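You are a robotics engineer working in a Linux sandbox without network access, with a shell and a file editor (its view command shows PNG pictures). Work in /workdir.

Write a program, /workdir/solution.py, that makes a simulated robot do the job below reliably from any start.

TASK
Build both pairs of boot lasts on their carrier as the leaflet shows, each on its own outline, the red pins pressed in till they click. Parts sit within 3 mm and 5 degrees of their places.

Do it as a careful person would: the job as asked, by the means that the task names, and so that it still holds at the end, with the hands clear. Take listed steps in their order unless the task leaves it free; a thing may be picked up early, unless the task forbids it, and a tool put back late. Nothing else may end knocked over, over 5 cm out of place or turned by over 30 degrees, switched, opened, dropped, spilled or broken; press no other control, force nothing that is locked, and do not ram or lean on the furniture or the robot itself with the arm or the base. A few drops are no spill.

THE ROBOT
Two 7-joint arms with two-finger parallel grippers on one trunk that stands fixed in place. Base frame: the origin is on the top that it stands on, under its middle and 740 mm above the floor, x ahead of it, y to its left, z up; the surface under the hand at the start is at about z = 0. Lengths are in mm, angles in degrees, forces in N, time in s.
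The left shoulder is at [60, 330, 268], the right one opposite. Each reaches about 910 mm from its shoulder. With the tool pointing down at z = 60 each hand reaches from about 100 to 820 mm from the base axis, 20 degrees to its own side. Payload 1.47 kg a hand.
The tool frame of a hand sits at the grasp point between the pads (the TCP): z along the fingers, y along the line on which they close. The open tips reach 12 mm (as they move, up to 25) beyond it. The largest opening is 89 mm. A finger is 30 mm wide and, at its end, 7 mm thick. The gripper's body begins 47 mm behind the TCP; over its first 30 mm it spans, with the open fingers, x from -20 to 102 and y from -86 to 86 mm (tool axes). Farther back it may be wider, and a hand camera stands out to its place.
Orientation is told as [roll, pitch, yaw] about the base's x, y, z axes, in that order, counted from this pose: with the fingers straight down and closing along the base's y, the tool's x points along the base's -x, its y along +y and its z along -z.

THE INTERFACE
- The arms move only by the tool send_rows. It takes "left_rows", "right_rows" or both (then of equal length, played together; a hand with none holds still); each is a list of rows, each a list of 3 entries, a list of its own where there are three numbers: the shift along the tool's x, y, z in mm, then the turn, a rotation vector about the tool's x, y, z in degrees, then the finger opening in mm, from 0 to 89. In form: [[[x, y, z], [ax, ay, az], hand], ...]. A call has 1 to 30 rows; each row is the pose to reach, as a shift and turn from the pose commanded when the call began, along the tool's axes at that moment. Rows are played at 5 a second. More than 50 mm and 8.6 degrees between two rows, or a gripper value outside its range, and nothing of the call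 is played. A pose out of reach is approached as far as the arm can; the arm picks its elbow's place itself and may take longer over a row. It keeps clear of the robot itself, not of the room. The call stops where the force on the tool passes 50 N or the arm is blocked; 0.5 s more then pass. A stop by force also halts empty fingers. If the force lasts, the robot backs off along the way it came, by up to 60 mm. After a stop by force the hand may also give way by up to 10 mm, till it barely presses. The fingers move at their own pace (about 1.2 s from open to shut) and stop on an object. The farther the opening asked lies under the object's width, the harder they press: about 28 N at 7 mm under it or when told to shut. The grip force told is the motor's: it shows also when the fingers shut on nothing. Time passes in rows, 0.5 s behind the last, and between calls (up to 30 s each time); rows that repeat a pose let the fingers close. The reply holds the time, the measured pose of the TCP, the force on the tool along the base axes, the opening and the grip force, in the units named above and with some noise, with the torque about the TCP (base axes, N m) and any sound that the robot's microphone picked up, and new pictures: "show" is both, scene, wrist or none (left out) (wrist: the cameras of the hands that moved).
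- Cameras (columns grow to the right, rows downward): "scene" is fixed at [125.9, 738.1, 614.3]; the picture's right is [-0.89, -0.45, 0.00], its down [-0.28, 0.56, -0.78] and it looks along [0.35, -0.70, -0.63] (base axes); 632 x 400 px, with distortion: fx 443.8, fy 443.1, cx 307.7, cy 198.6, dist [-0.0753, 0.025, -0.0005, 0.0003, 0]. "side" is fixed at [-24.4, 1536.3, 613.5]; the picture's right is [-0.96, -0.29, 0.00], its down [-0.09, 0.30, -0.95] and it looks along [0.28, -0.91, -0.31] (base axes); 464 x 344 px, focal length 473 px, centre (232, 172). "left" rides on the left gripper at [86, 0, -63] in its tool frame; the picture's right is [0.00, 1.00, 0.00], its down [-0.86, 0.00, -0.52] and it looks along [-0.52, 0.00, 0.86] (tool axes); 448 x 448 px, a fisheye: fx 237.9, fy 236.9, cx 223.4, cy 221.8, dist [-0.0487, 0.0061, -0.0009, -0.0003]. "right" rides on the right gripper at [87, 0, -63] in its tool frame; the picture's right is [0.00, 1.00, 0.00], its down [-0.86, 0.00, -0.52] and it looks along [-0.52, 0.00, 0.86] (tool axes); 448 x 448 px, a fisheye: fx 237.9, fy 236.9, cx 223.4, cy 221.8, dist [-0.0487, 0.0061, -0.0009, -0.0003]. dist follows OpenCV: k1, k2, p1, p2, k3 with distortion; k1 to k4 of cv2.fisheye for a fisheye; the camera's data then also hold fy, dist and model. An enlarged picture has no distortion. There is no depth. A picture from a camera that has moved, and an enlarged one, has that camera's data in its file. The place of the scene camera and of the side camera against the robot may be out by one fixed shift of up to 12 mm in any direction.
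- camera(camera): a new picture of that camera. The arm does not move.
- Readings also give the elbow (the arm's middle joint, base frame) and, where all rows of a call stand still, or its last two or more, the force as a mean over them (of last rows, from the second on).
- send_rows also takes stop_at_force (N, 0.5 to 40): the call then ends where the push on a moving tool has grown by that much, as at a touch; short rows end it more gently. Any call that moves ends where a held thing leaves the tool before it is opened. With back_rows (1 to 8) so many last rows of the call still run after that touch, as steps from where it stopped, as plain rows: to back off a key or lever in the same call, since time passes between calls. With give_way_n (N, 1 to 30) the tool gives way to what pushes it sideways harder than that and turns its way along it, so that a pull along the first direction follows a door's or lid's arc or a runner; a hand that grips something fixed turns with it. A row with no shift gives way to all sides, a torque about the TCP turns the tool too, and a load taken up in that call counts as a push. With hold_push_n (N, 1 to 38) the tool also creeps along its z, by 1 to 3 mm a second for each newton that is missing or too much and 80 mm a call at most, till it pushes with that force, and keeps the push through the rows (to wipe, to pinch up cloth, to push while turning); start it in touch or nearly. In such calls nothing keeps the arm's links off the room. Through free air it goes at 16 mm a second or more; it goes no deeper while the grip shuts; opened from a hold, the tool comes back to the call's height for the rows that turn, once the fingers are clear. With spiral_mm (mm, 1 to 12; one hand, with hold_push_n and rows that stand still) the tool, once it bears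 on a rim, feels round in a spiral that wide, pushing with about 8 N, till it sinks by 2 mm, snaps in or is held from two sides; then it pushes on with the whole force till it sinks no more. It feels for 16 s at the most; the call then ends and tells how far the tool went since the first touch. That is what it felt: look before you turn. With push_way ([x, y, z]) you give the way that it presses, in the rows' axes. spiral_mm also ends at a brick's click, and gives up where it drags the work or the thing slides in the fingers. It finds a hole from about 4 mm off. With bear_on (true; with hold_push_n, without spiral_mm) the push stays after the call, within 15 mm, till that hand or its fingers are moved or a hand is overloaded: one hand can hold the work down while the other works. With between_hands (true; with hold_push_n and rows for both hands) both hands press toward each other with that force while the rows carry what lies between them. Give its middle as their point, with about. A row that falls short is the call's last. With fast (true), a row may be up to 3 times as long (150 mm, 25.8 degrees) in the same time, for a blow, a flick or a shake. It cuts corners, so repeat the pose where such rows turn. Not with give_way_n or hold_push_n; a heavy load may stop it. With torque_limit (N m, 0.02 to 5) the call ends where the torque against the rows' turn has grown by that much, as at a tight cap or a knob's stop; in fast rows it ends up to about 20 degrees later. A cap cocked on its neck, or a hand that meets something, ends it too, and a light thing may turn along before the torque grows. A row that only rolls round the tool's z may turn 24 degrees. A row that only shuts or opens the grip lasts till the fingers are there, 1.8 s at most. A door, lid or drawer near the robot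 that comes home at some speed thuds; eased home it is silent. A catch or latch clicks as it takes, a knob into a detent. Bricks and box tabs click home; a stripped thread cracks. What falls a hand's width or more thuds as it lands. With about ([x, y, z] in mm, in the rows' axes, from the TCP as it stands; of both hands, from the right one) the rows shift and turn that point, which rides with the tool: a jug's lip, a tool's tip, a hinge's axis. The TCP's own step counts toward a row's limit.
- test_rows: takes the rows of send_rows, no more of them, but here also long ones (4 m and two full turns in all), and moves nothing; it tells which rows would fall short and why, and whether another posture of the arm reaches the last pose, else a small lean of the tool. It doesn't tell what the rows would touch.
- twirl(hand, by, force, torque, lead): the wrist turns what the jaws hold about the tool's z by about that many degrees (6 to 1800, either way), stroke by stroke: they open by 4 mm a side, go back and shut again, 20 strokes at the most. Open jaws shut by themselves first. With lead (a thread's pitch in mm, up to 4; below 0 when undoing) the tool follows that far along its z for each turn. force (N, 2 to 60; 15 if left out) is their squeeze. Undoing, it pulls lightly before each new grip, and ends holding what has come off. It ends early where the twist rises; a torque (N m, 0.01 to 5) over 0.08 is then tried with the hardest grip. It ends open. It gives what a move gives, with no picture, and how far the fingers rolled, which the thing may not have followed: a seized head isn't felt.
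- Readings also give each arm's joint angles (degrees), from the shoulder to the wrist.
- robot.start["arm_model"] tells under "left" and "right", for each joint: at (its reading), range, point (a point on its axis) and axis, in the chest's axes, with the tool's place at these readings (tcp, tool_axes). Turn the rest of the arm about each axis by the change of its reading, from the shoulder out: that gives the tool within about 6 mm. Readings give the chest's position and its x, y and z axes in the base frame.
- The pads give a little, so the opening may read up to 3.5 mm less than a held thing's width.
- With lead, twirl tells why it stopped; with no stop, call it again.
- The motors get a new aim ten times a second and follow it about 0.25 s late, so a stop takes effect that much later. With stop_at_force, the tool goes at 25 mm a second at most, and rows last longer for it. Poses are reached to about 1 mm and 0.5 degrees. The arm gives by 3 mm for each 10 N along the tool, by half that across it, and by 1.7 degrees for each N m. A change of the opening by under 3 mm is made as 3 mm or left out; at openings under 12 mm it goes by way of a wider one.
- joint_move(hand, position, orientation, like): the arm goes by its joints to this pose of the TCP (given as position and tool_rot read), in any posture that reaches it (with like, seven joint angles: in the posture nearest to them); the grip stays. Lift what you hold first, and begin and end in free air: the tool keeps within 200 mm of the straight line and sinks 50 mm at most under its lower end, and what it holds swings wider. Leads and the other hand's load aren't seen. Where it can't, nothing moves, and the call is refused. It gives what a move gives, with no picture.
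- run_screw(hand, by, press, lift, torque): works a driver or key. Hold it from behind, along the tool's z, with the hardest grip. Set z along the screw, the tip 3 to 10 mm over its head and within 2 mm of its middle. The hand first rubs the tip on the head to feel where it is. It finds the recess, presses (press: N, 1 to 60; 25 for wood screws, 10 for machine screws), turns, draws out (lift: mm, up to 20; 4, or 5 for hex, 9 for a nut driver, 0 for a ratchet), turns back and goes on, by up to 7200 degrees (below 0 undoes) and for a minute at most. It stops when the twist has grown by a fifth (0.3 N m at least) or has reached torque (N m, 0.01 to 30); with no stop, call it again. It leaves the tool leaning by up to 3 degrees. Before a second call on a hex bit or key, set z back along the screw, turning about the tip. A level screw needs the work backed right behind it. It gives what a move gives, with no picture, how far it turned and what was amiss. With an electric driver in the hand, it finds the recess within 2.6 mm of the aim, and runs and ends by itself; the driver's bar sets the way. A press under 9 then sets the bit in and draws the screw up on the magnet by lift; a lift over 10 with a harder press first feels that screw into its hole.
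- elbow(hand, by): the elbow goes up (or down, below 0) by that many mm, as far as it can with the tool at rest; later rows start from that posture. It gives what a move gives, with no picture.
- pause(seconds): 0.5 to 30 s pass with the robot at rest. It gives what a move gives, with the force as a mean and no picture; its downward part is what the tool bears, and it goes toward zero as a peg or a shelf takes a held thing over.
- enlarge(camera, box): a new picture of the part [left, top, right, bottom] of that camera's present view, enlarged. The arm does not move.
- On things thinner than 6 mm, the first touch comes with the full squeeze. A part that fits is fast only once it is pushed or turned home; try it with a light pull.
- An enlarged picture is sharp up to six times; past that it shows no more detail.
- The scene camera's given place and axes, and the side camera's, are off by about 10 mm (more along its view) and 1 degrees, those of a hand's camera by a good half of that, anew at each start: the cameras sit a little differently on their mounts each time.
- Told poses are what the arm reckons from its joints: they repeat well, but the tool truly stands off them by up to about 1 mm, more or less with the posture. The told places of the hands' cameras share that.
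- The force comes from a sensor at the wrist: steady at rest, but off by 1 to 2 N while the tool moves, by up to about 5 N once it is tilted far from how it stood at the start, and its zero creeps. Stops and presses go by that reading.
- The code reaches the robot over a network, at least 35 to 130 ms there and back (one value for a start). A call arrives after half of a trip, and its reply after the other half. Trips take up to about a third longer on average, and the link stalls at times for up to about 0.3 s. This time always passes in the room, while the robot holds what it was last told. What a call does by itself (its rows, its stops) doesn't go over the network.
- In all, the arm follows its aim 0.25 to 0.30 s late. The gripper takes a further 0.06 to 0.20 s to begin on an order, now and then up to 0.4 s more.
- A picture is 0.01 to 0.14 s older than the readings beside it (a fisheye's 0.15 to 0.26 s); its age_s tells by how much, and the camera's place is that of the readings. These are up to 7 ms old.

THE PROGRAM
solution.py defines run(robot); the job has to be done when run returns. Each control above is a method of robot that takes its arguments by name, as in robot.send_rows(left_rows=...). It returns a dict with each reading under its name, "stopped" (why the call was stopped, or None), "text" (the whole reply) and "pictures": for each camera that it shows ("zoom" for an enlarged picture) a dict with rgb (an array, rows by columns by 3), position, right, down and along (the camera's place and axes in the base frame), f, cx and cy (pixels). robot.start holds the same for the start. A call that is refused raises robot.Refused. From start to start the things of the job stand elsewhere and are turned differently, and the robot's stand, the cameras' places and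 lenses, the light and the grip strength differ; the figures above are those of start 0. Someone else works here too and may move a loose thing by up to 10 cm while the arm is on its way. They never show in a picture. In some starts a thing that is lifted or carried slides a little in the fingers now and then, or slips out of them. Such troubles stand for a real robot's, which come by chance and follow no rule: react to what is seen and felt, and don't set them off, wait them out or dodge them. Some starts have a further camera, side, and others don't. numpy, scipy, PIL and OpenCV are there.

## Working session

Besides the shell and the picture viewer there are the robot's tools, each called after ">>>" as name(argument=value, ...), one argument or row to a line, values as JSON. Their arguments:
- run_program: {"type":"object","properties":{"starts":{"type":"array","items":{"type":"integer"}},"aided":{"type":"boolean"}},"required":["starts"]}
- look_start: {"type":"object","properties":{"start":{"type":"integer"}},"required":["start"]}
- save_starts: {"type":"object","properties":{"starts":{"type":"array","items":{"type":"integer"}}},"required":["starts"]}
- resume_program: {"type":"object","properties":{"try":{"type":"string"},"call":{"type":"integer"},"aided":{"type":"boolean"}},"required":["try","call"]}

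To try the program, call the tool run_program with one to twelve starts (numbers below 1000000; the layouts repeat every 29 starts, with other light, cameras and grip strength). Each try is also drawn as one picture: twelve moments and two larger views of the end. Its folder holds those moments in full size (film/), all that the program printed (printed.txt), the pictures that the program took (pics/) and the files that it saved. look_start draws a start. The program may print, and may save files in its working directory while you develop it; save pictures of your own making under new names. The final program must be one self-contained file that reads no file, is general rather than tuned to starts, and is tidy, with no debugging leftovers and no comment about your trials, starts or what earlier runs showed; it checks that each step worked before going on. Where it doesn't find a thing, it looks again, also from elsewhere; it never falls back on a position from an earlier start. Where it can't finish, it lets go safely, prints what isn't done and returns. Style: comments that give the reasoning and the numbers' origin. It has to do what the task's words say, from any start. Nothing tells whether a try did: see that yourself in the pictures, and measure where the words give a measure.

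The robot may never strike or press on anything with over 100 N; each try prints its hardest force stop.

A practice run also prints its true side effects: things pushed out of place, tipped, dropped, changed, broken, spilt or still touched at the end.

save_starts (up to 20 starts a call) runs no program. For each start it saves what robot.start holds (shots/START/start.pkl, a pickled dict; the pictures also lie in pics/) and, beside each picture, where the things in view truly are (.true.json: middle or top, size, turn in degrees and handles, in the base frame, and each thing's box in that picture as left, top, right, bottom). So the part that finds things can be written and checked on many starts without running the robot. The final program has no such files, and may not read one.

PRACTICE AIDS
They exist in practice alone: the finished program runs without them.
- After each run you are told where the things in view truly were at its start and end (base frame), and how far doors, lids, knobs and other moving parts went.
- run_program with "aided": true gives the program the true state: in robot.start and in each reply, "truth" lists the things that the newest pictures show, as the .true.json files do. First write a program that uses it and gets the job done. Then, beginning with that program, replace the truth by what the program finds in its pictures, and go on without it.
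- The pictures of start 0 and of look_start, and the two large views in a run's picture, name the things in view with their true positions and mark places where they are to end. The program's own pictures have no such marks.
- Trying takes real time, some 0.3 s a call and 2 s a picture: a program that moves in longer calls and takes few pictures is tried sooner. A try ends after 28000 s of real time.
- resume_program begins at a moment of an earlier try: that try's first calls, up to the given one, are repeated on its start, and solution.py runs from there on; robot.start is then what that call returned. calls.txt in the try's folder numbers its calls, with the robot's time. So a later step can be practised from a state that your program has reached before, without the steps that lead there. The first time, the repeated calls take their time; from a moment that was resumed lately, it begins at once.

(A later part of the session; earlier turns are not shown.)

View /tmp/m.png

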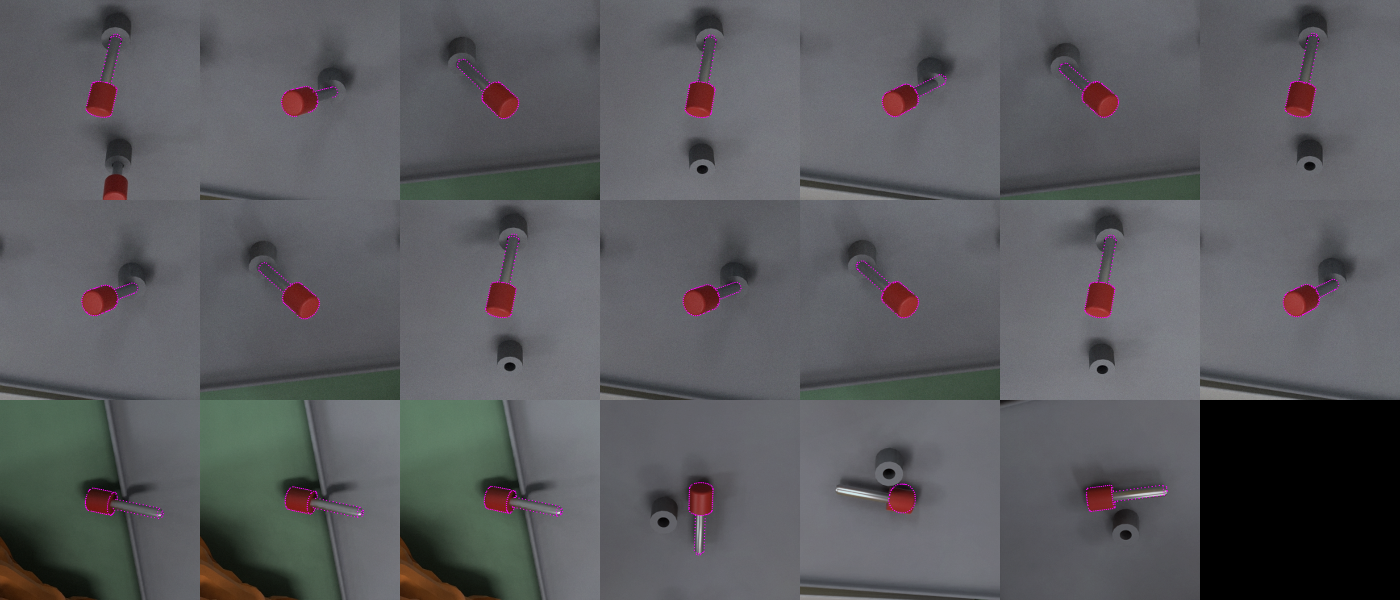

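```bash
cd /workdir && cat mk.sh && wc -l src/*.py dev/debug.py && cat src/a_shapes.py
```

```text
#!/bin/sh
# ./mk.sh ['python lines'] [state file]
cd /workdir; cat src/*.py dev/debug.py > solution.py; echo "$1" >> solution.py
[ -n "$2" ] && python3 -c "import zlib,base64;print('_STATE=',base64.b64encode(zlib.compress(open('$2','rb').read())))" >> solution.py
python3 -c "import ast;ast.parse(open('solution.py').read())"
   434 src/a_shapes.py
   310 src/b_vision.py
   212 src/c_arm.py
   238 src/d_plan.py
   752 src/e_job.py
    92 dev/debug.py
  2038 total
"""Builds two pairs of boot lasts on their carrier, in the leaflet's order.

Heel pieces go onto the pegs, foreparts and instep blocks slide down the heels'
dovetail slots, and the pins are pressed in till they click. The joints have only
0.4 mm of play and 1 to 2 mm of lead-in, so everything is measured by fitting 3D
edge models to enlarged pictures of the hand cameras. The held part and its seat
are seen by the same camera just before they meet, so that the errors of arm and
camera cancel. Lengths are in mm, angles in degrees, forces in N.
"""
import itertools
from collections import Counter, namedtuple
from contextlib import suppress

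import cv2
import numpy as np
from numpy.linalg import inv, norm
from scipy.ndimage import binary_dilation, binary_opening, distance_transform_edt
from scipy.optimize import least_squares
from scipy.spatial import ConvexHull, KDTree
from scipy.spatial.transform import Rotation


# ---------------------------------------------------------------- poses (4 x 4)

def pose(shift=(0, 0, 0), turn=(0, 0, 0)):
    frame = np.eye(4)
    frame[:3, :3] = cv2.Rodrigues(np.radians(np.array(turn, float)))[0]
    frame[:3, 3] = shift
    return frame


def moved(frame, points):
    return np.asarray(points, float) @ frame[:3, :3].T + frame[:3, 3]


def turn_of(frame):
    return Rotation.from_matrix(frame[:3, :3]).as_rotvec(degrees=True)


def heading(frame):
    """Bearing of the frame's x axis, read from its y axis so that a pitch does not upset it."""
    return np.degrees(np.arctan2(-frame[0, 1], frame[1, 1]))


def tilt(frame):
    return np.degrees(np.arccos(np.clip(frame[2, 2], -1, 1)))


def lean(tool):
    """How far the tool is from pointing straight down."""
    return 180 - tilt(tool)


def close(a, b, shift, turn):
    off = inv(a) @ b
    return norm(off[:3, 3]) < shift and norm(turn_of(off)) < turn


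def wrapped(angle):
    return (angle + 180) % 360 - 180


def unit(vectors):
    return vectors / (norm(vectors, axis=-1, keepdims=True) + 1e-12)


def at_height(frame, z):
    return pose((0, 0, z - frame[2, 3])) @ frame


def raised(frame, by):
    return pose((0, 0, by)) @ frame


def turned_about(point, turn):
    return pose(point, turn) @ pose(-np.asarray(point, float))


# ---------------------------------------------------------------- shapes
# All sizes were measured in calibrated close-ups. A last's frame has its origin on the
# sole at the heel piece's flat front, x toward the toe and z up. Its three pieces share
# that frame, so a piece is home when its pose equals that of its seat.

# Cross-sections of a right foot: x, half width, sole, top, sideways offset.
SECTIONS = {
    "yellow": np.array([
        [-54, -51.8, -48.1, -42.1, -32.4, -16.2, 0.2, 4.4, 10.4, 16.7, 24.4, 32.4, 42.9, 50.6,
         58.4, 68.6, 77.9, 85.1, 90.8, 94.4],
        [3.89, 8.25, 12.37, 15.23, 17.45, 18.99, 20.18, 20.68, 21.54, 22.41, 23.45, 24.54, 25.52,
         25.77, 25.86, 24.57, 21.18, 17.36, 10.71, 2.05],
        [0] * 13 + [0.3, 0.4, 1, 1.9, 2.9, 4.1, 4.9],
        [50.4, 63.4, 70.9, 72.7, 73.8, 73.7, 73.5, 72.5, 67.9, 62.7, 55.5, 47.8, 39.2, 35.1, 31.8,
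         28.6, 25.8, 23.1, 19.4, 11.7],
        [0] * 13 + [0.7, 1.9, 4, 6.4, 8.3, 10.2, 11.2]]),
    "blue": np.array([
        [-60, -57.6, -53.4, -46.8, -36, -18, 0.2, 4.4, 10.4, 16.7, 24.4, 32.4, 42.9, 52.7, 62.6,
         75.6, 87.4, 96.6, 103.8, 108.4],
        [4.26, 9.37, 13.99, 16.87, 18.59, 20.16, 21.73, 22.23, 23.12, 24.1, 25.18, 26.39, 27.43,
         27.6, 27.73, 27.62, 24.7, 20.4, 13.54, 3.01],
        [0] * 13 + [0.2, 0.4, 0.8, 1.8, 3, 4.2, 5],
        [51.3, 64.6, 71, 72.7, 73.5, 73.7, 73.2, 72.6, 68.2, 62.9, 55.4, 47.4, 39.4, 36.1, 33.6,
         30.7, 27.4, 24.2, 20.3, 11.8],
        [0] * 13 + [0.6, 1.7, 3.8, 6.2, 8.1, 9.9, 11.2]])}
# Printed outline of a right foot: x, left edge, right edge.
OUTLINES = {
    "yellow": np.array([
        [-54.2, -51.4, -47, -41.1, -33.8, -21, 2.9, 25, 40.1, 52.7, 64.3, 77.7, 85.2, 89.8, 93.9],
        [5.5, 11, 15.1, 17.6, 19.3, 20.6, 22.4, 25.5, 27.4, 28.8, 30.8, 29.8, 27.5, 24, 16.6],
        [-5.5, -11, -15.1, -17.6, -19.3, -20.6, -22.4, -25.5, -27.4, -27.1, -24.8, -17.3, -10.9,
         -4.8, 5.5]]),
    "blue": np.array([
        [-60.2, -57.2, -52.6, -45.9, -39.7, -24.7, 1.8, 33.7, 44.7, 61.5, 79.2, 92, 99.5, 104.4,
         107.8],
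        [5.9, 12, 16.4, 19.2, 20.1, 21.5, 23.8, 28.6, 29.6, 31.5, 34.1, 32.3, 29.2, 24.4, 17.2],
        [-5.9, -12, -16.4, -19.2, -20.1, -21.5, -23.8, -28.6, -29.5, -28.3, -25, -17.8, -11.3,
         -4.1, 4.8]])}
SLOT_BACK, SLOT_WIDE, SLOT_MOUTH = -8.46, 6.48, 4.24        # x, half widths
TENON_BACK, TENON_WIDE, TENON_NECK, TENON_TOP = -7.97, 6.03, 3.73, 69.8
JOINT_GAP = 0.4                                             # x of the faces that meet the heel
DECK_Z, DECK_END = 30.0, 42.95                              # flat on which the instep block rests
LEDGE_Z, LEDGE_START, INSTEP_END = 47.8, 16.57, 42.69       # flat on which the pin's head rests
HOLE_X, HOLE_RADIUS = 26.0, 3.4
PEG_X, PEG_TOP, RING_Z = -30.0, 16.0, 74.36                 # the heel's ring is over its socket
PIN_SHAFT, PIN_LENGTH = 32.0, 47.0
TRAY_Z, RIM_Z, CARRIER_Z = 5.0, 11.0, 12.0                  # heights over the table


def segment(a, b, pieces):
    return np.linspace(np.array(a, float), np.array(b, float), pieces + 1)


def circle(x, z, radius, pieces=20):
    """A polygon whose sides touch the circle at their middles."""
    angle = np.linspace(0, 2 * np.pi, pieces + 1)
    radius = radius / np.cos(np.pi / pieces)
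    return np.c_[x + radius * np.cos(angle), radius * np.sin(angle), np.full_like(angle, z)]


def evenly(curve, pieces):
    run = np.r_[0, np.cumsum(norm(np.diff(curve, axis=0), axis=1))]
    marks = np.linspace(0, run[-1], pieces + 1)
    return np.column_stack([np.interp(marks, run, column) for column in curve.T])


class Shape:
    """Sharp edges, a smooth skin (a grid of points) and a test for being inside."""

    def set_edges(self, curves):
        self.edge_points = np.vstack([(c[1:] + c[:-1]) / 2 for c in curves])
        self.edge_ways = unit(np.vstack([np.diff(c, axis=0) for c in curves]))

    def set_skin(self, grid):
        self.skin = grid.reshape(-1, 3)
        self.normals = unit(np.cross(np.gradient(grid, axis=1),
                                     np.gradient(grid, axis=0))).reshape(-1, 3)
        index = np.arange(len(self.skin)).reshape(grid.shape[:2])
        self.links = np.array([np.r_[index[:-1].ravel(), index[:, :-1].ravel()],
                               np.r_[index[1:].ravel(), index[:, 1:].ravel()]])
        sparse = grid[::2, ::2].reshape(-1, 3)
        self.set_cloud(np.vstack([sparse[self.uncut(sparse, 0)], self.edge_points]))

    def set_cloud(self, points):
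        self.cloud = points
        self.corners = self.painted = points[ConvexHull(points).vertices]
        self.centre = (points.min(0) + points.max(0)) / 2
        self.radius = norm(points - self.centre, axis=1).max()

    def uncut(self, points, inset):
        return np.ones(points.shape[:-1], bool)

    def seen(self, points, eye):
        steps = np.r_[np.arange(0.5, 10, 0.7), np.arange(10, 80, 3.0)]
        rays = points[:, None] + unit(eye - points)[:, None] * steps[:, None]
        return ~self.solid(rays, 0.15).any(1)

    def contour(self, eye):
        """Points and directions of the sharp edges and the silhouette in view of the eye."""
        facing = ((eye - self.skin) * self.normals).sum(1)
        a, b = self.links[:, facing[self.links[0]] * facing[self.links[1]] < 0]
        share = (facing[a] / (facing[a] - facing[b]))[:, None]
        rim = self.skin[a] + (self.skin[b] - self.skin[a]) * share
        normals = self.normals[a] + (self.normals[b] - self.normals[a]) * share
        smooth = self.uncut(rim, 0.3) & self.seen(rim + 0.3 * normals, eye)
        sharp = self.seen(self.edge_points, eye)
        return (np.vstack([self.edge_points[sharp], rim[smooth]]),
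                np.vstack([self.edge_ways[sharp], unit(np.cross(normals, eye - rim))[smooth]]))


class Piece(Shape):
    """A heel piece, forepart or instep block: a stretch of the last, cut by planes."""

    def __init__(self, kind, colour, foot=""):
        self.kind, self.colour = kind, colour
        self.name = " ".join(filter(None, (colour, foot, kind)))
        self.table = SECTIONS[colour] * np.c_[[1, 1, 1, 1, -1 if foot == "left" else 1]]
        if kind == "heel piece":
            self.span, rows, curves = (self.table[0, 0], 0), 40, self.heel_edges()
        elif kind == "forepart":
            self.span, rows, curves = (JOINT_GAP, self.table[0, -1]), 60, self.forepart_edges()
        else:
            self.span, rows, curves = (JOINT_GAP, INSTEP_END), 25, self.instep_edges()
        self.set_edges(curves)
        x = np.linspace(self.span[0] + 0.01, self.span[1] - 0.01, rows)[:, None]
        angle = np.linspace(-np.pi / 2, 1.5 * np.pi, 81)
        level = np.sin(angle) / np.cbrt(abs(np.sin(angle)) ** 3 + abs(np.cos(angle)) ** 3)
        half, sole, top, offset = self.section(x)
        y = offset + np.sign(np.cos(angle)) * half * self.profile(level, top)
        self.set_skin(np.dstack(np.broadcast_arrays(x, y, sole + (top - sole) * (1 + level) / 2)))

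    def section(self, x):
        return [np.interp(x, self.table[0], row) for row in self.table[1:]]

    @staticmethod
    def profile(level, top):
        """Relative width from sole (-1) to top (1): a superellipse that narrows upward."""
        level = np.clip(level, -1, 1)
        power = np.where(level > 0, 4.44, 6.53)
        taper = (top - 19.6) / 313 * np.maximum(level + 0.60, 0) ** 1.37
        return (1 - abs(level) ** power) ** (1 / power) * (1 - taper)

    def half_width(self, x, z):
        half, sole, top, _ = self.section(x)
        return half * self.profile(2 * (z - sole) / (top - sole) - 1, top)

    def flank(self, x, z):
        return np.stack(np.broadcast_arrays(x, self.half_width(x, z), z), -1)

    def roof(self, x, y):
        half, sole, top, _ = self.section(x)
        level = np.cos(np.linspace(0, 1.2, 200))
        return sole + (top - sole) * (1 + np.interp(y, half * self.profile(level, top), level)) / 2

    def upright_cut(self, x, low, high, pieces):
        z = low + (high - low) * (1 - np.cos(np.linspace(0, np.pi, 200))) / 2
        return evenly(self.flank(x, z), pieces)

    def level_cut(self, start, end, z, pieces):
        x = start + (end - start) * np.sin(np.linspace(0, np.pi / 2, 200))
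        return evenly(self.flank(x, z), pieces)

    @staticmethod
    def mirrored(curves):
        return curves + [curve * (1, -1, 1) for curve in curves]

    def tenon_edges(self, low, high):
        neck, back = (JOINT_GAP, TENON_NECK), (TENON_BACK, TENON_WIDE)
        return [segment((*neck, high), (*back, high), 5),
                segment((TENON_BACK, 0, high), (*back, high), 4),
                segment((*back, low + 4), (*back, high), 12),       # the lowest 4 mm taper
                segment((*neck, low + 4), (*neck, high), 12),
                segment((*neck, DECK_Z), self.flank(JOINT_GAP, DECK_Z), 8)]

    def heel_edges(self):
        mouth = (0, SLOT_MOUTH, self.roof(0, SLOT_MOUTH))
        back = (SLOT_BACK, SLOT_WIDE, self.roof(SLOT_BACK, SLOT_WIDE))
        return [circle(PEG_X, RING_Z, 5.95), circle(PEG_X, RING_Z, 3.9)] + self.mirrored([
            self.upright_cut(0, 0.01, mouth[2], 42),
            segment((0, SLOT_MOUTH, 0), self.flank(0, 0.01), 3),
            segment((SLOT_BACK, 0, 0), (SLOT_BACK, SLOT_MOUTH, 0), 3),
            segment((0, SLOT_MOUTH, 0), mouth, 25),
            segment(mouth, back, 5),
            segment(back, (SLOT_BACK, 0, self.roof(SLOT_BACK, 0)), 4)])

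    def forepart_edges(self):
        return [circle(HOLE_X, DECK_Z, HOLE_RADIUS)] + self.mirrored([
            self.upright_cut(JOINT_GAP, 0, DECK_Z, 20),
            self.level_cut(JOINT_GAP, DECK_END, DECK_Z, 20),
            self.upright_cut(DECK_END, DECK_Z, self.roof(DECK_END, 0), 14),
            *self.tenon_edges(0, DECK_Z)])

    def instep_edges(self):
        ledge_end = np.interp(-LEDGE_Z, -self.table[3, 7:], self.table[0, 7:])
        return [circle(HOLE_X, LEDGE_Z, HOLE_RADIUS),
                circle(HOLE_X, DECK_Z, HOLE_RADIUS)] + self.mirrored([
            self.upright_cut(JOINT_GAP, DECK_Z, self.roof(JOINT_GAP, 0), 25),
            self.level_cut(JOINT_GAP, INSTEP_END, DECK_Z, 20),
            self.upright_cut(INSTEP_END, DECK_Z, self.roof(INSTEP_END, 0), 14),
            self.upright_cut(LEDGE_START, LEDGE_Z, self.roof(LEDGE_START, 0), 14),
            self.level_cut(LEDGE_START, ledge_end, LEDGE_Z, 16),
            segment((INSTEP_END, 0, DECK_Z), self.flank(INSTEP_END, DECK_Z), 10),
            segment((LEDGE_START, 0, LEDGE_Z), self.flank(LEDGE_START, LEDGE_Z), 8),
            *self.tenon_edges(DECK_Z, TENON_TOP)])

    def uncut(self, points, inset):
        x, y, z = np.moveaxis(points, -1, 0)
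        within = (x > self.span[0] + inset) & (x < self.span[1] - inset)
        if self.kind == "heel piece":
            slot = SLOT_MOUTH + (SLOT_WIDE - SLOT_MOUTH) * x / SLOT_BACK
            return within & ((x < SLOT_BACK - inset) | (abs(y) > slot + inset))
        if self.kind == "forepart":
            return within & ((x > DECK_END + inset) | (z < DECK_Z - inset))
        return within & (z > DECK_Z + inset) & ((x < LEDGE_START - inset) | (z < LEDGE_Z - inset))

    def solid(self, points, inset):
        x, y, z = np.moveaxis(points, -1, 0)
        half, sole, top, offset = self.section(x)
        level = (2 * z - sole - top) / (top - sole - 4 * inset)
        inside = (self.uncut(points, inset) & (abs(level) < 1)
                  & (abs(y - offset) < half * self.profile(level, top) - 2 * inset))
        if self.kind != "heel piece":
            low, high = (1, DECK_Z) if self.kind == "forepart" else (DECK_Z + 1, TENON_TOP)
            tenon = np.interp(x, (TENON_BACK, JOINT_GAP), (TENON_WIDE, TENON_NECK))
            inside |= ((x > TENON_BACK + inset) & (x < 1) & (abs(y) < tenon - inset)
                       & (z > low) & (z < high - inset))
        return inside


class Pin(Shape):
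    """A 6 mm steel shaft under a 14 mm red head; the origin is at the tip, z toward the head."""
    kind, colour, name = "pin", "red", "red pin"

    def __init__(self):
        self.set_edges([circle(0, PIN_SHAFT, 7, 36), circle(0, 2, 3, 12), circle(0, 0, 1.8, 8)])
        bend = np.linspace(0.2, np.pi / 2, 5)                # the head's top is rounded by 1.2 mm
        self.z = np.r_[np.linspace(2, 31.9, 15), np.linspace(32, 45.8, 12),
                       45.8 + 1.2 * np.sin(bend), 47.01]
        self.r = np.r_[[3] * 15, [7] * 12, 5.8 + 1.2 * np.cos(bend), 5]
        angle = -np.linspace(0, 2 * np.pi, 37)[::-1]
        self.set_skin(np.dstack(np.broadcast_arrays(
            np.outer(self.r, np.cos(angle)), np.outer(self.r, np.sin(angle)), self.z[:, None])))
        self.painted = self.cloud[self.cloud[:, 2] >= PIN_SHAFT]
        self.centre[:2] = 0

    def solid(self, points, inset):
        x, y, z = np.moveaxis(points, -1, 0)
        return ((z > 1) & (z < PIN_LENGTH - inset)
                & (np.hypot(x, y) < np.interp(z, self.z, self.r) - inset))


class Holder(Shape):
    """The bush on a tray in which a pin stands."""
    kind, colour = "holder", None

    def __init__(self):
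        self.set_cloud(np.vstack([circle(0, z, 8, 12) for z in range(0, 21, 4)]))

    def solid(self, points, inset):
        return (norm(points[..., :2], axis=-1) < 8 - inset) & (abs(points[..., 2] - 10) < 10 - inset)


class Carrier(Shape):
    """The 330 x 210 plate; the origin is in the middle of its top, y toward the toes."""
    kind, colour, name = "carrier", None, "carrier"
    FEET = (("yellow", "left"), ("yellow", "right"), ("blue", "left"), ("blue", "right"))

    def __init__(self):
        self.seats = [pose((x, -16, 0), (0, 0, 90)) for x in (-120, -40, 40, 120)]
        self.outlines = []
        for seat, (colour, foot) in zip(self.seats, self.FEET):
            x, one, other = OUTLINES[colour]
            ring = np.c_[np.r_[x, x[::-1], x[0]], np.r_[one, other[::-1], one[0]], np.zeros(31)]
            self.outlines.append((colour, moved(seat, ring * (1, -1 if foot == "left" else 1, 1))))
        self.border = np.array([(-1, -1, 0), (1, -1, 0), (1, 1, 0), (-1, 1, 0), (-1, -1, 0)]
                               ) * (164.4, 104.4, 0)
        self.set_edges([segment(a, b, int(norm(b - a) / 8) + 1)
                        for ring in [self.border] + [ring for _, ring in self.outlines]
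                        for a, b in zip(ring, ring[1:])])
        peg = np.mgrid[-10:11:5, -4:5:4, 0:17:4].reshape(3, -1).T + (PEG_X, 0, 0)
        plate = np.mgrid[-165:166:5, -105:106:5, -6:1:6].reshape(3, -1).T
        self.set_cloud(np.vstack([plate] + [moved(seat, peg) for seat in self.seats]))
        self.centre = np.zeros(3)

    def solid(self, points, inset):
        x, y, z = np.moveaxis(points, -1, 0)
        pegs = (abs(x % 80 - 40) < 4) & (abs(y + 46) < 10) & (z < PEG_TOP)
        return (abs(x) < 164) & (abs(y) < 104) & (pegs | (z < -2))

    def contour(self, eye):
        seen = self.seen(self.edge_points, eye)
        return self.edge_points[seen], self.edge_ways[seen]


class Thing:
    """A shape at a pose in the base frame."""

    def __init__(self, shape, frame):
        self.shape, self.frame = shape, frame

    @property
    def centre(self):
        return moved(self.frame, self.shape.centre)

    @property
    def cloud(self):
        return moved(self.frame, self.shape.cloud)

    def hides(self, points, eye, margin):
        """Which of the points lie behind this thing, grown by the margin."""
        hidden = np.zeros(len(points), bool)
        ways = unit(eye - points)
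        along = np.maximum(((self.centre - points) * ways).sum(1), 0)
        reach = min(self.shape.radius, 60)
        near = norm(points + ways * along[:, None] - self.centre, axis=1) < self.shape.radius + 5
        if near.any():
            first = 0 if self.shape.kind == "carrier" else np.maximum(along[near, None] - reach, 0)
            steps = np.minimum(first + np.arange(0, 2 * reach, 3.0),
                               norm(eye - points[near], axis=1, keepdims=True))
            rays = points[near, None] + ways[near, None] * steps[..., None]
            hidden[near] = self.shape.solid(moved(inv(self.frame), rays), -margin).any(1)
        return hidden


def fingertip(opening):
    """How far the tips reach beyond the TCP: they swing on links 55 mm long."""
    return 25.5 - 55 + np.sqrt(55 ** 2 - (opening / 2 - 8.9) ** 2)


def hand_boxes(opening):
    """The hand as boxes (low corner, high corner) in the tool frame."""
    y, tip = opening / 2, fingertip(opening)
    finger = np.array([[(-15, y, tip - 38), (15, y + 7, tip)],                  # pad
                       [(-8, y + 7, tip - 45), (8, y + 14, tip - 8)],           # its backing
                       [(-14, y + 3, tip - 60), (14, y + 19, tip - 38)],        # knuckle
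                       [(-7, y + 19, tip - 75), (7, y + 36, tip - 52)],         # outer link
                       [(-11, y + 36, tip - 95), (11, 0.8 * y + 59, tip - 0.4 * y - 56)]])
    rest = np.array([[(-22, -56, -77), (22, 56, -47)],                          # palm
                     [(-40, -60, -300), (40, 60, -77)],                         # body and wrist
                     [(-58, -16, -125), (-30, 16, -76)],                        # box on its back
                     [(72, -16, -103), (116, 16, -62)]])                        # camera
    return np.concatenate([finger, np.sort(finger * (1, -1, 1), axis=1), rest])


def hand_corners(opening):
    boxes = hand_boxes(opening)
    return np.stack([boxes[:, pick, (0, 1, 2)] for pick in np.ndindex(2, 2, 2)], 1).reshape(-1, 3)


def hand_meets(tool, opening, points, margin):
    local = moved(inv(tool), points)
    local = local[(abs(local[:, 1]) < 100) & (abs(local[:, 0] - 30) < 92) & (local[:, 2] < 30)]
    return any(((local > low - margin) & (local < high + margin)).all(1).any()
               for low, high in hand_boxes(opening))
```

```bash
cd /workdir && cat src/b_vision.py
```

```text
# ---------------------------------------------------------------- pictures

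# Hue, its spread (OpenCV's 0..180) and least saturation, with the colour cast taken out.
HUES = {"yellow": (25, 8, 85), "blue": (108, 10, 80), "red": (0, 7, 85), "green": (68, 20, 35)}


class View:
    """A hand camera's picture, with the poses of camera and tool when it was taken."""

    def __init__(self, picture, tool, mount, opening, balance=1):
        self.rgb = np.ascontiguousarray(picture["rgb"] * balance, np.uint8)
        self.tool, self.frame, self.opening = tool, tool @ mount, opening
        self.eye = self.frame[:3, 3]
        self.focal = np.array([picture["f"], picture.get("fy", picture["f"])])
        self.middle = np.array([picture["cx"], picture["cy"]]) - 0.5    # to pixel indices
        self.fisheye = np.array(picture["dist"]) if picture.get("model") == "fisheye" else None
        self.size = np.array(self.rgb.shape[1::-1])
        self.hsv = cv2.cvtColor(cv2.GaussianBlur(self.rgb, (0, 0), 0.8), cv2.COLOR_RGB2HSV)
        self.blurs, self.masks = {}, {}

    def project(self, points):
        local = (np.asarray(points) - self.eye) @ self.frame[:3, :3]
        if self.fisheye is None:
            return self.middle + self.focal * local[..., :2] / np.maximum(local[..., 2:], 1)
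        angle = np.arctan2(norm(local[..., :2], axis=-1), local[..., 2])
        bent = angle * np.polyval(np.r_[self.fisheye[::-1], 1], np.minimum(angle, 1.4) ** 2)
        return self.middle + self.focal * unit(local[..., :2]) * bent[..., None]

    def on_level(self, pixel, z):
        """The point at height z that shows at this pixel (far off if the ray does not fall)."""
        flat = (np.asarray(pixel, float) - self.middle) / self.focal
        if self.fisheye is not None:
            flat = cv2.fisheye.undistortPoints(flat[None, None], np.eye(3), self.fisheye)[0, 0]
        ray = self.frame[:3, :3] @ np.r_[flat, 1]
        return self.eye + ray * (z - self.eye[2]) / min(ray[2], -1e-3)

    def scale(self, point):
        """Pixels per mm at that point."""
        return self.focal[0] / max((point - self.eye) @ self.frame[:3, 2], 1)

    def contains(self, pixels):
        return ((pixels > 2) & (pixels < self.size - 3)).all(-1)

    def mask(self, colour):
        if colour not in self.masks:
            middle, spread, least = HUES[colour]
            hue, saturation, value = np.moveaxis(self.hsv.astype(int), -1, 0)
            self.masks[colour] = ((abs((hue - middle + 90) % 180 - 90) <= spread)
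                                  & (saturation > least) & (value > 30)
                                  & (saturation * value > 60 * least)).astype(np.uint8)
        return self.masks[colour]

    def blurred(self, sigma):
        sigma = round(sigma * 2) / 2 + 0.2
        if sigma not in self.blurs:
            self.blurs[sigma] = cv2.GaussianBlur(self.rgb.astype(np.float32), (0, 0), sigma)
        return self.blurs[sigma]

    def shows(self, points, others, margin=0.5):
        """Which points are in the picture and hidden neither by the hand nor by other things."""
        clear = self.contains(self.project(points))
        to_tool = inv(self.tool)
        eye = moved(to_tool, self.eye)
        rays = moved(to_tool, points) - eye + 1e-9
        for low, high in hand_boxes(self.opening)[:-1]:
            a, b = (low - 0.7 - eye) / rays, (high + 0.7 - eye) / rays
            enter, leave = np.minimum(a, b).max(1), np.maximum(a, b).min(1)
            clear &= ~((enter < leave) & (enter < 1) & (leave > 0))
        for other in others:
            clear[clear] = ~other.hides(points[clear], self.eye, margin)
        return clear

    def patch(self, points, convex=True):
        """Mask of the area that these points span."""
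        ring = np.clip(self.project(points), -5000, 5000).round().astype(np.int32)
        return cv2.fillPoly(np.zeros(self.rgb.shape[:2], np.uint8),
                            [cv2.convexHull(ring) if convex else ring], 1)

    def nearest_edges(self, pixels, normals, reach, colour):
        """Offset along each normal to the likeliest edge within reach, and a weight for it."""
        step = max(0.5, reach / 8)
        offsets = np.arange(-reach - 2 * step, reach + 2.1 * step, step)
        line = pixels[:, None] + offsets[:, None] * normals[:, None]
        aside = 2 * step * normals[:, None, ::-1] * (-1, 1)
        image = self.blurred(step)
        profile = sum(sample(image, line + k * aside) for k in (-1, 0, 1)) / 3
        slope = norm(profile[:, 2:] - profile[:, :-2], axis=2)
        before, here, after = slope[:, :-2], slope[:, 1:-1], slope[:, 2:]
        offsets = offsets[2:-2]
        merit = np.sqrt(here) * ((here >= before) & (here > after) & (here > 2.5))
        if colour:      # a part's edge has the part's colour on at least one side
            mask = self.mask(colour)
            merit *= (sample(mask, line[:, 2:-2] + (2 + step) * normals[:, None])
                      | sample(mask, line[:, 2:-2] - (2 + step) * normals[:, None]))
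        merit *= np.exp(-(offsets / reach) ** 2)
        best = np.arange(len(pixels)), merit.argmax(1)
        a, b, c = before[best], here[best], after[best]
        found = merit[best] > 0
        offset = offsets[best[1]] + step / 2 * (a - c) / np.minimum(a - 2 * b + c, -1e-6)
        return np.where(found, offset, 0), found * np.clip((b - 2) / 6, 0, 1)


def sample(image, pixels):
    return cv2.remap(image, np.clip(pixels, -9, 9999).astype(np.float32), None, cv2.INTER_LINEAR)


def visible_edges(view, shape, frame, others):
    points, ways = shape.contour(moved(inv(frame), view.eye))
    # The print right beside a part is easily mistaken for that part's own edge.
    clear = view.shows(moved(frame, points), others, 2.5 if shape.kind == "carrier" else 0.5)
    # Within 25 mm of the palm there is too little light for a part to show its colour.
    clear &= moved(inv(view.tool) @ frame, points)[:, 2] > -22
    points, ways = points[clear], ways[clear]
    # One point in 4 pixels, or edges that are seen end-on would outweigh the others.
    _, spaced = np.unique(view.project(moved(frame, points)) // 4 @ (1, 1000), return_index=True)
    return points[spaced], ways[spaced]


def fit(view, shape, guess, spread, search, others=()):
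    """Draws the shape's edges onto the picture's, from `search` mm off (Gauss-Newton).

    spread: how far the guess may be out, along and about the base axes.
    Returns the pose and the share of the edges in view that were then found in place.
    """
    frame = guess
    scale = view.scale(moved(frame, shape.centre))
    if shape.kind == "carrier":
        scale = view.scale(view.on_level(view.size / 2, CARRIER_Z))
    colour = None if shape.kind == "pin" else shape.colour
    stiffness = 1 / np.array(spread, float) ** 2
    finest = max(2.5, 0.6 * scale)
    reaches = np.r_[np.geomspace(max(search * scale, finest), finest, 9), finest, finest]
    for count, reach in enumerate(reaches):
        if count % 4 == 0:
            points, ways = visible_edges(view, shape, frame, others)
            if len(points) < 25:
                return guess, 0.0
        world, centre = moved(frame, points), moved(frame, shape.centre)
        pixels = view.project(world)
        normals = unit(view.project(moved(frame, points + 0.01 * ways)) - pixels)[:, ::-1] * (1, -1)
        offset, strength = view.nearest_edges(pixels, normals, reach, colour)
        slide = np.column_stack([((view.project(world + 0.01 * axis) - pixels) * normals).sum(1)
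                                 for axis in np.eye(3)]) / 0.01
        jacobian = np.c_[slide, np.radians(np.cross(world - centre, slide))]
        # Neighbouring points err together, so all of them count as some 50 readings.
        weight = strength / (1 + (3 * offset / reach) ** 2) * 50 / len(points) / (reach / 5) ** 2
        astray = np.r_[centre - moved(guess, shape.centre), turn_of(frame @ inv(guess))]
        step = np.linalg.solve(jacobian.T @ (jacobian * weight[:, None]) + np.diag(stiffness),
                               jacobian.T @ (offset * weight) - stiffness * astray)
        frame = pose(step[:3]) @ turned_about(centre, step[3:]) @ frame
    return frame, float(np.mean((strength > 0.15) & (abs(offset) < 0.55 * finest)))


def unsunk(view, shape, frame):
    """What seems to lie under the table's top is in truth that much nearer to the camera."""
    way, depth = view.eye - moved(frame, shape.centre), -moved(frame, shape.painted)[:, 2].min()
    return pose(way / way[2] * max(depth, 0)) @ frame


def find_carrier(view, shape):
    """Rough pose of the carrier, by matching its print to a plan of the table, or None."""
    cell, half = 4, 50
    x, y = np.meshgrid(np.arange(-100, 900, cell), np.arange(-800, 800, cell))
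    pixels = view.project(np.dstack([x, y, np.full(x.shape, CARRIER_Z)]))
    plan = sample(np.dstack([view.mask("yellow"), view.mask("blue"),
                             view.hsv[..., 1] > 60]).astype(np.float32), pixels)
    best, best_score = None, 0.45
    for yaw in range(0, 360, 4):
        turn = pose(turn=(0, 0, yaw))
        layers = {name: np.zeros((2 * half + 1,) * 2, np.float32)
                  for name in ("yellow", "blue", "plate")}
        for name, ring in shape.outlines + [("plate", shape.border)]:
            corners = (moved(turn, ring)[:, :2] / cell + half).round().astype(np.int32)
            cv2.fillPoly(layers[name], [corners], 1)
        printed = layers["yellow"] + layers["blue"]
        template = np.dstack([layers["yellow"], layers["blue"], (printed - layers["plate"]) / 2])
        _, score, _, (column, row) = cv2.minMaxLoc(cv2.matchTemplate(plan, template, cv2.TM_CCORR))
        if score / printed.sum() > best_score:
            best_score = score / printed.sum()
            best = pose((x[0, column + half], y[row + half, 0], CARRIER_Z)) @ turn
    return best


def calibrated(mount, sightings, shape):
    """The camera's true mount and the carrier's pose, from (tool pose, carrier in camera) pairs."""
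    first = sightings[0][0] @ mount @ sightings[0][1]
    level = pose((*first[:2, 3], CARRIER_Z), (0, 0, heading(first)))
    marks = shape.edge_points[::12]

    def unpack(v):
        return mount @ pose(v[:3], v[3:6]), level @ pose(v[6:9], v[9:])

    def misfit(v):
        camera, carrier = unpack(v)
        rays = [unit(moved(inv(tool @ camera) @ carrier, marks)) - unit(moved(seen, marks))
                for tool, seen in sightings]
        # Rays count in units of 3 mrad; the carrier lies flat on the table.
        return np.r_[np.ravel(rays) / 0.003, v / (8, 8, 8, 1, 1, 1, 50, 50, 0.5, 0.2, 0.2, 10)]

    result = least_squares(misfit, np.zeros(12))
    return *unpack(result.x), np.sqrt(np.mean(result.fun[:-12] ** 2))


# Which way is up, in a part's frame, in each pose in which it can rest on a flat top (the
# stable faces of its convex hull).
RESTS = {
    "heel piece": [(0, 0, 1), (0.09, 0.99, -0.08), (0.09, -0.99, -0.08), (-1, 0, 0), (1, 0, 0),
                   (0, 0, -1)],
    "forepart": [(0, 0, 1), (0, 0.95, -0.3), (0, -0.95, -0.3), (-0.2, 0, -0.98), (0.17, 0, -0.99)],
    "instep block": [(0, 0, 1), (-0.66, 0, -0.75), (0.07, 0.97, -0.2), (0.07, -0.97, -0.2),
                     (1, 0, 0), (0.85, 0.5, 0), (0.85, -0.5, 0)],
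    "pin": [(0, 0, 1), (1, 0, 0), (0, 0, -1)]}
ALL_WAYS = [up for up in np.mgrid[-2:3, -2:3, -2:3].reshape(3, -1).T if abs(up).max() == 2]
GOOD_FIT = 0.65     # a right pose finds some 0.9 of its edges, a wrong one under 0.5
SURE_FIT = 0.85
SHADED_FIT = 0.5    # between the fingers, fewer of them show


def righted(up):
    """The least turn that makes this direction point upward."""
    axis = unit(np.cross(up, (0, 0, 1)) + (1e-6, 0, 0))
    return pose(turn=axis * np.degrees(np.arccos(unit(np.array(up, float))[2])))


def evidence(view, colour, things):
    """Map of the picture: 1 for colour that no known thing explains, 0 where one does, else -1."""
    explained = np.zeros(view.rgb.shape[:2], np.uint8)
    for thing in things:
        if thing.shape.kind == "carrier":
            peg = np.mgrid[-10:11:20, -4:5:8, 0:17:16].reshape(3, -1).T + (PEG_X, 0, 0)
            areas = [area for seat, (hue, ring) in zip(thing.shape.seats, thing.shape.outlines)
                     for area in (ring, moved(seat, peg)) if hue == colour]
        else:
            areas = [thing.shape.painted] * (thing.shape.colour == colour)
        for area in areas:
            grown = area + 3 * unit(area - area.mean(0))
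            explained |= view.patch(moved(thing.frame, grown))
    explained = cv2.dilate(explained, np.ones((3, 3)))
    return np.where(view.mask(colour), 1.0 - explained, -1.0).astype(np.float32)


def patches(view, colour, things):
    """Places of the unexplained patches of that colour that could be parts, by their size."""
    least, most = (50, 700) if colour == "red" else (250, 16000)        # mm2
    _, _, stats, middles = cv2.connectedComponentsWithStats(
        (evidence(view, colour, things) > 0).astype(np.uint8))
    spots = [view.on_level(middle, 35) for middle in middles[1:]]
    return [spot for spot, area in zip(spots, stats[1:, cv2.CC_STAT_AREA])
            if least < area * (norm(spot - view.eye) / view.focal[0]) ** 2 < most]


def coloured(view, thing, others):
    """The share of the thing that shows its colour, or None if it is mostly out of sight."""
    points = moved(thing.frame, thing.shape.painted)
    points += 0.25 * (points.mean(0) - points)
    clear = view.shows(points, others)
    if clear.mean() < 0.3:
        return None
    return float(sample(view.mask(thing.shape.colour), view.project(points[clear])[None]).mean())


def recognise(view, spot, shapes, things, askew):
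    """The part (or None), of these shapes, that best explains the patch at the spot, and its fit.

    Outlines of its possible poses are matched to the patch, and the best are fitted to the
    edges. With askew it may lean on or lie on top of other things.
    """
    small = shapes[0].kind == "pin"
    shrink = max(view.scale(spot) * (0.7 if small else 1.5), 1)
    score_map = cv2.resize(evidence(view, shapes[0].colour, things), None, fx=1 / shrink,
                           fy=1 / shrink, interpolation=cv2.INTER_AREA)
    pixel = view.project(spot)

    def matches(shape, up, floor):
        rest = righted(up) @ pose(-shape.painted.mean(0))
        height = floor - moved(rest, shape.corners)[:, 2].min()
        place = view.on_level(pixel, height)
        for yaw in range(0, 360, 360 if small and up[0] == 0 else 15):
            frame = pose(place, (0, 0, yaw)) @ rest
            ring = view.project(moved(frame, shape.painted)) / shrink
            corner = ring.min(0)
            stencil = cv2.fillConvexPoly(
                np.zeros(np.ceil(ring.max(0) - corner + 1).astype(int)[::-1], np.float32),
                cv2.convexHull((ring - corner).round().astype(np.int32)), 1)
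            _, score, _, found = cv2.minMaxLoc(cv2.filter2D(
                score_map, -1, stencil, anchor=(0, 0), borderType=cv2.BORDER_CONSTANT))
            shift = view.on_level(pixel + (found - corner) * shrink, height) - place
            yield score, shape, pose(shift) @ frame

    def best(guesses, count):
        guesses = sorted(guesses, key=lambda guess: -guess[0])
        return [guess for guess in guesses[:count] if guess[0] > 0.75 * guesses[0][0]]

    guesses = []
    for shape in shapes:
        ups = [up for up in ALL_WAYS if not small or up[1] == 0 <= up[0]]
        for up in RESTS[shape.kind] + ups * askew:
            for floor in (8, 45) if askew else (TRAY_Z,):
                guesses += best(matches(shape, up, floor), 24 if small else 4)
    found, found_share = None, GOOD_FIT
    spread = (15, 15, 15, 12, 12, 15) if askew else (8, 8, 5, 5, 5, 15)
    for _, shape, frame in best(guesses, 90 if askew else 26):
        frame, share = fit(view, shape, frame, spread, 3 if small else 6, things)
        if 0.35 < share < SURE_FIT:     # perhaps half way there
            frame, share = fit(view, shape, frame, spread, 3 if small else 6, things)
        if share > found_share:
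            found, found_share = Thing(shape, frame), share
    return found, found_share
```

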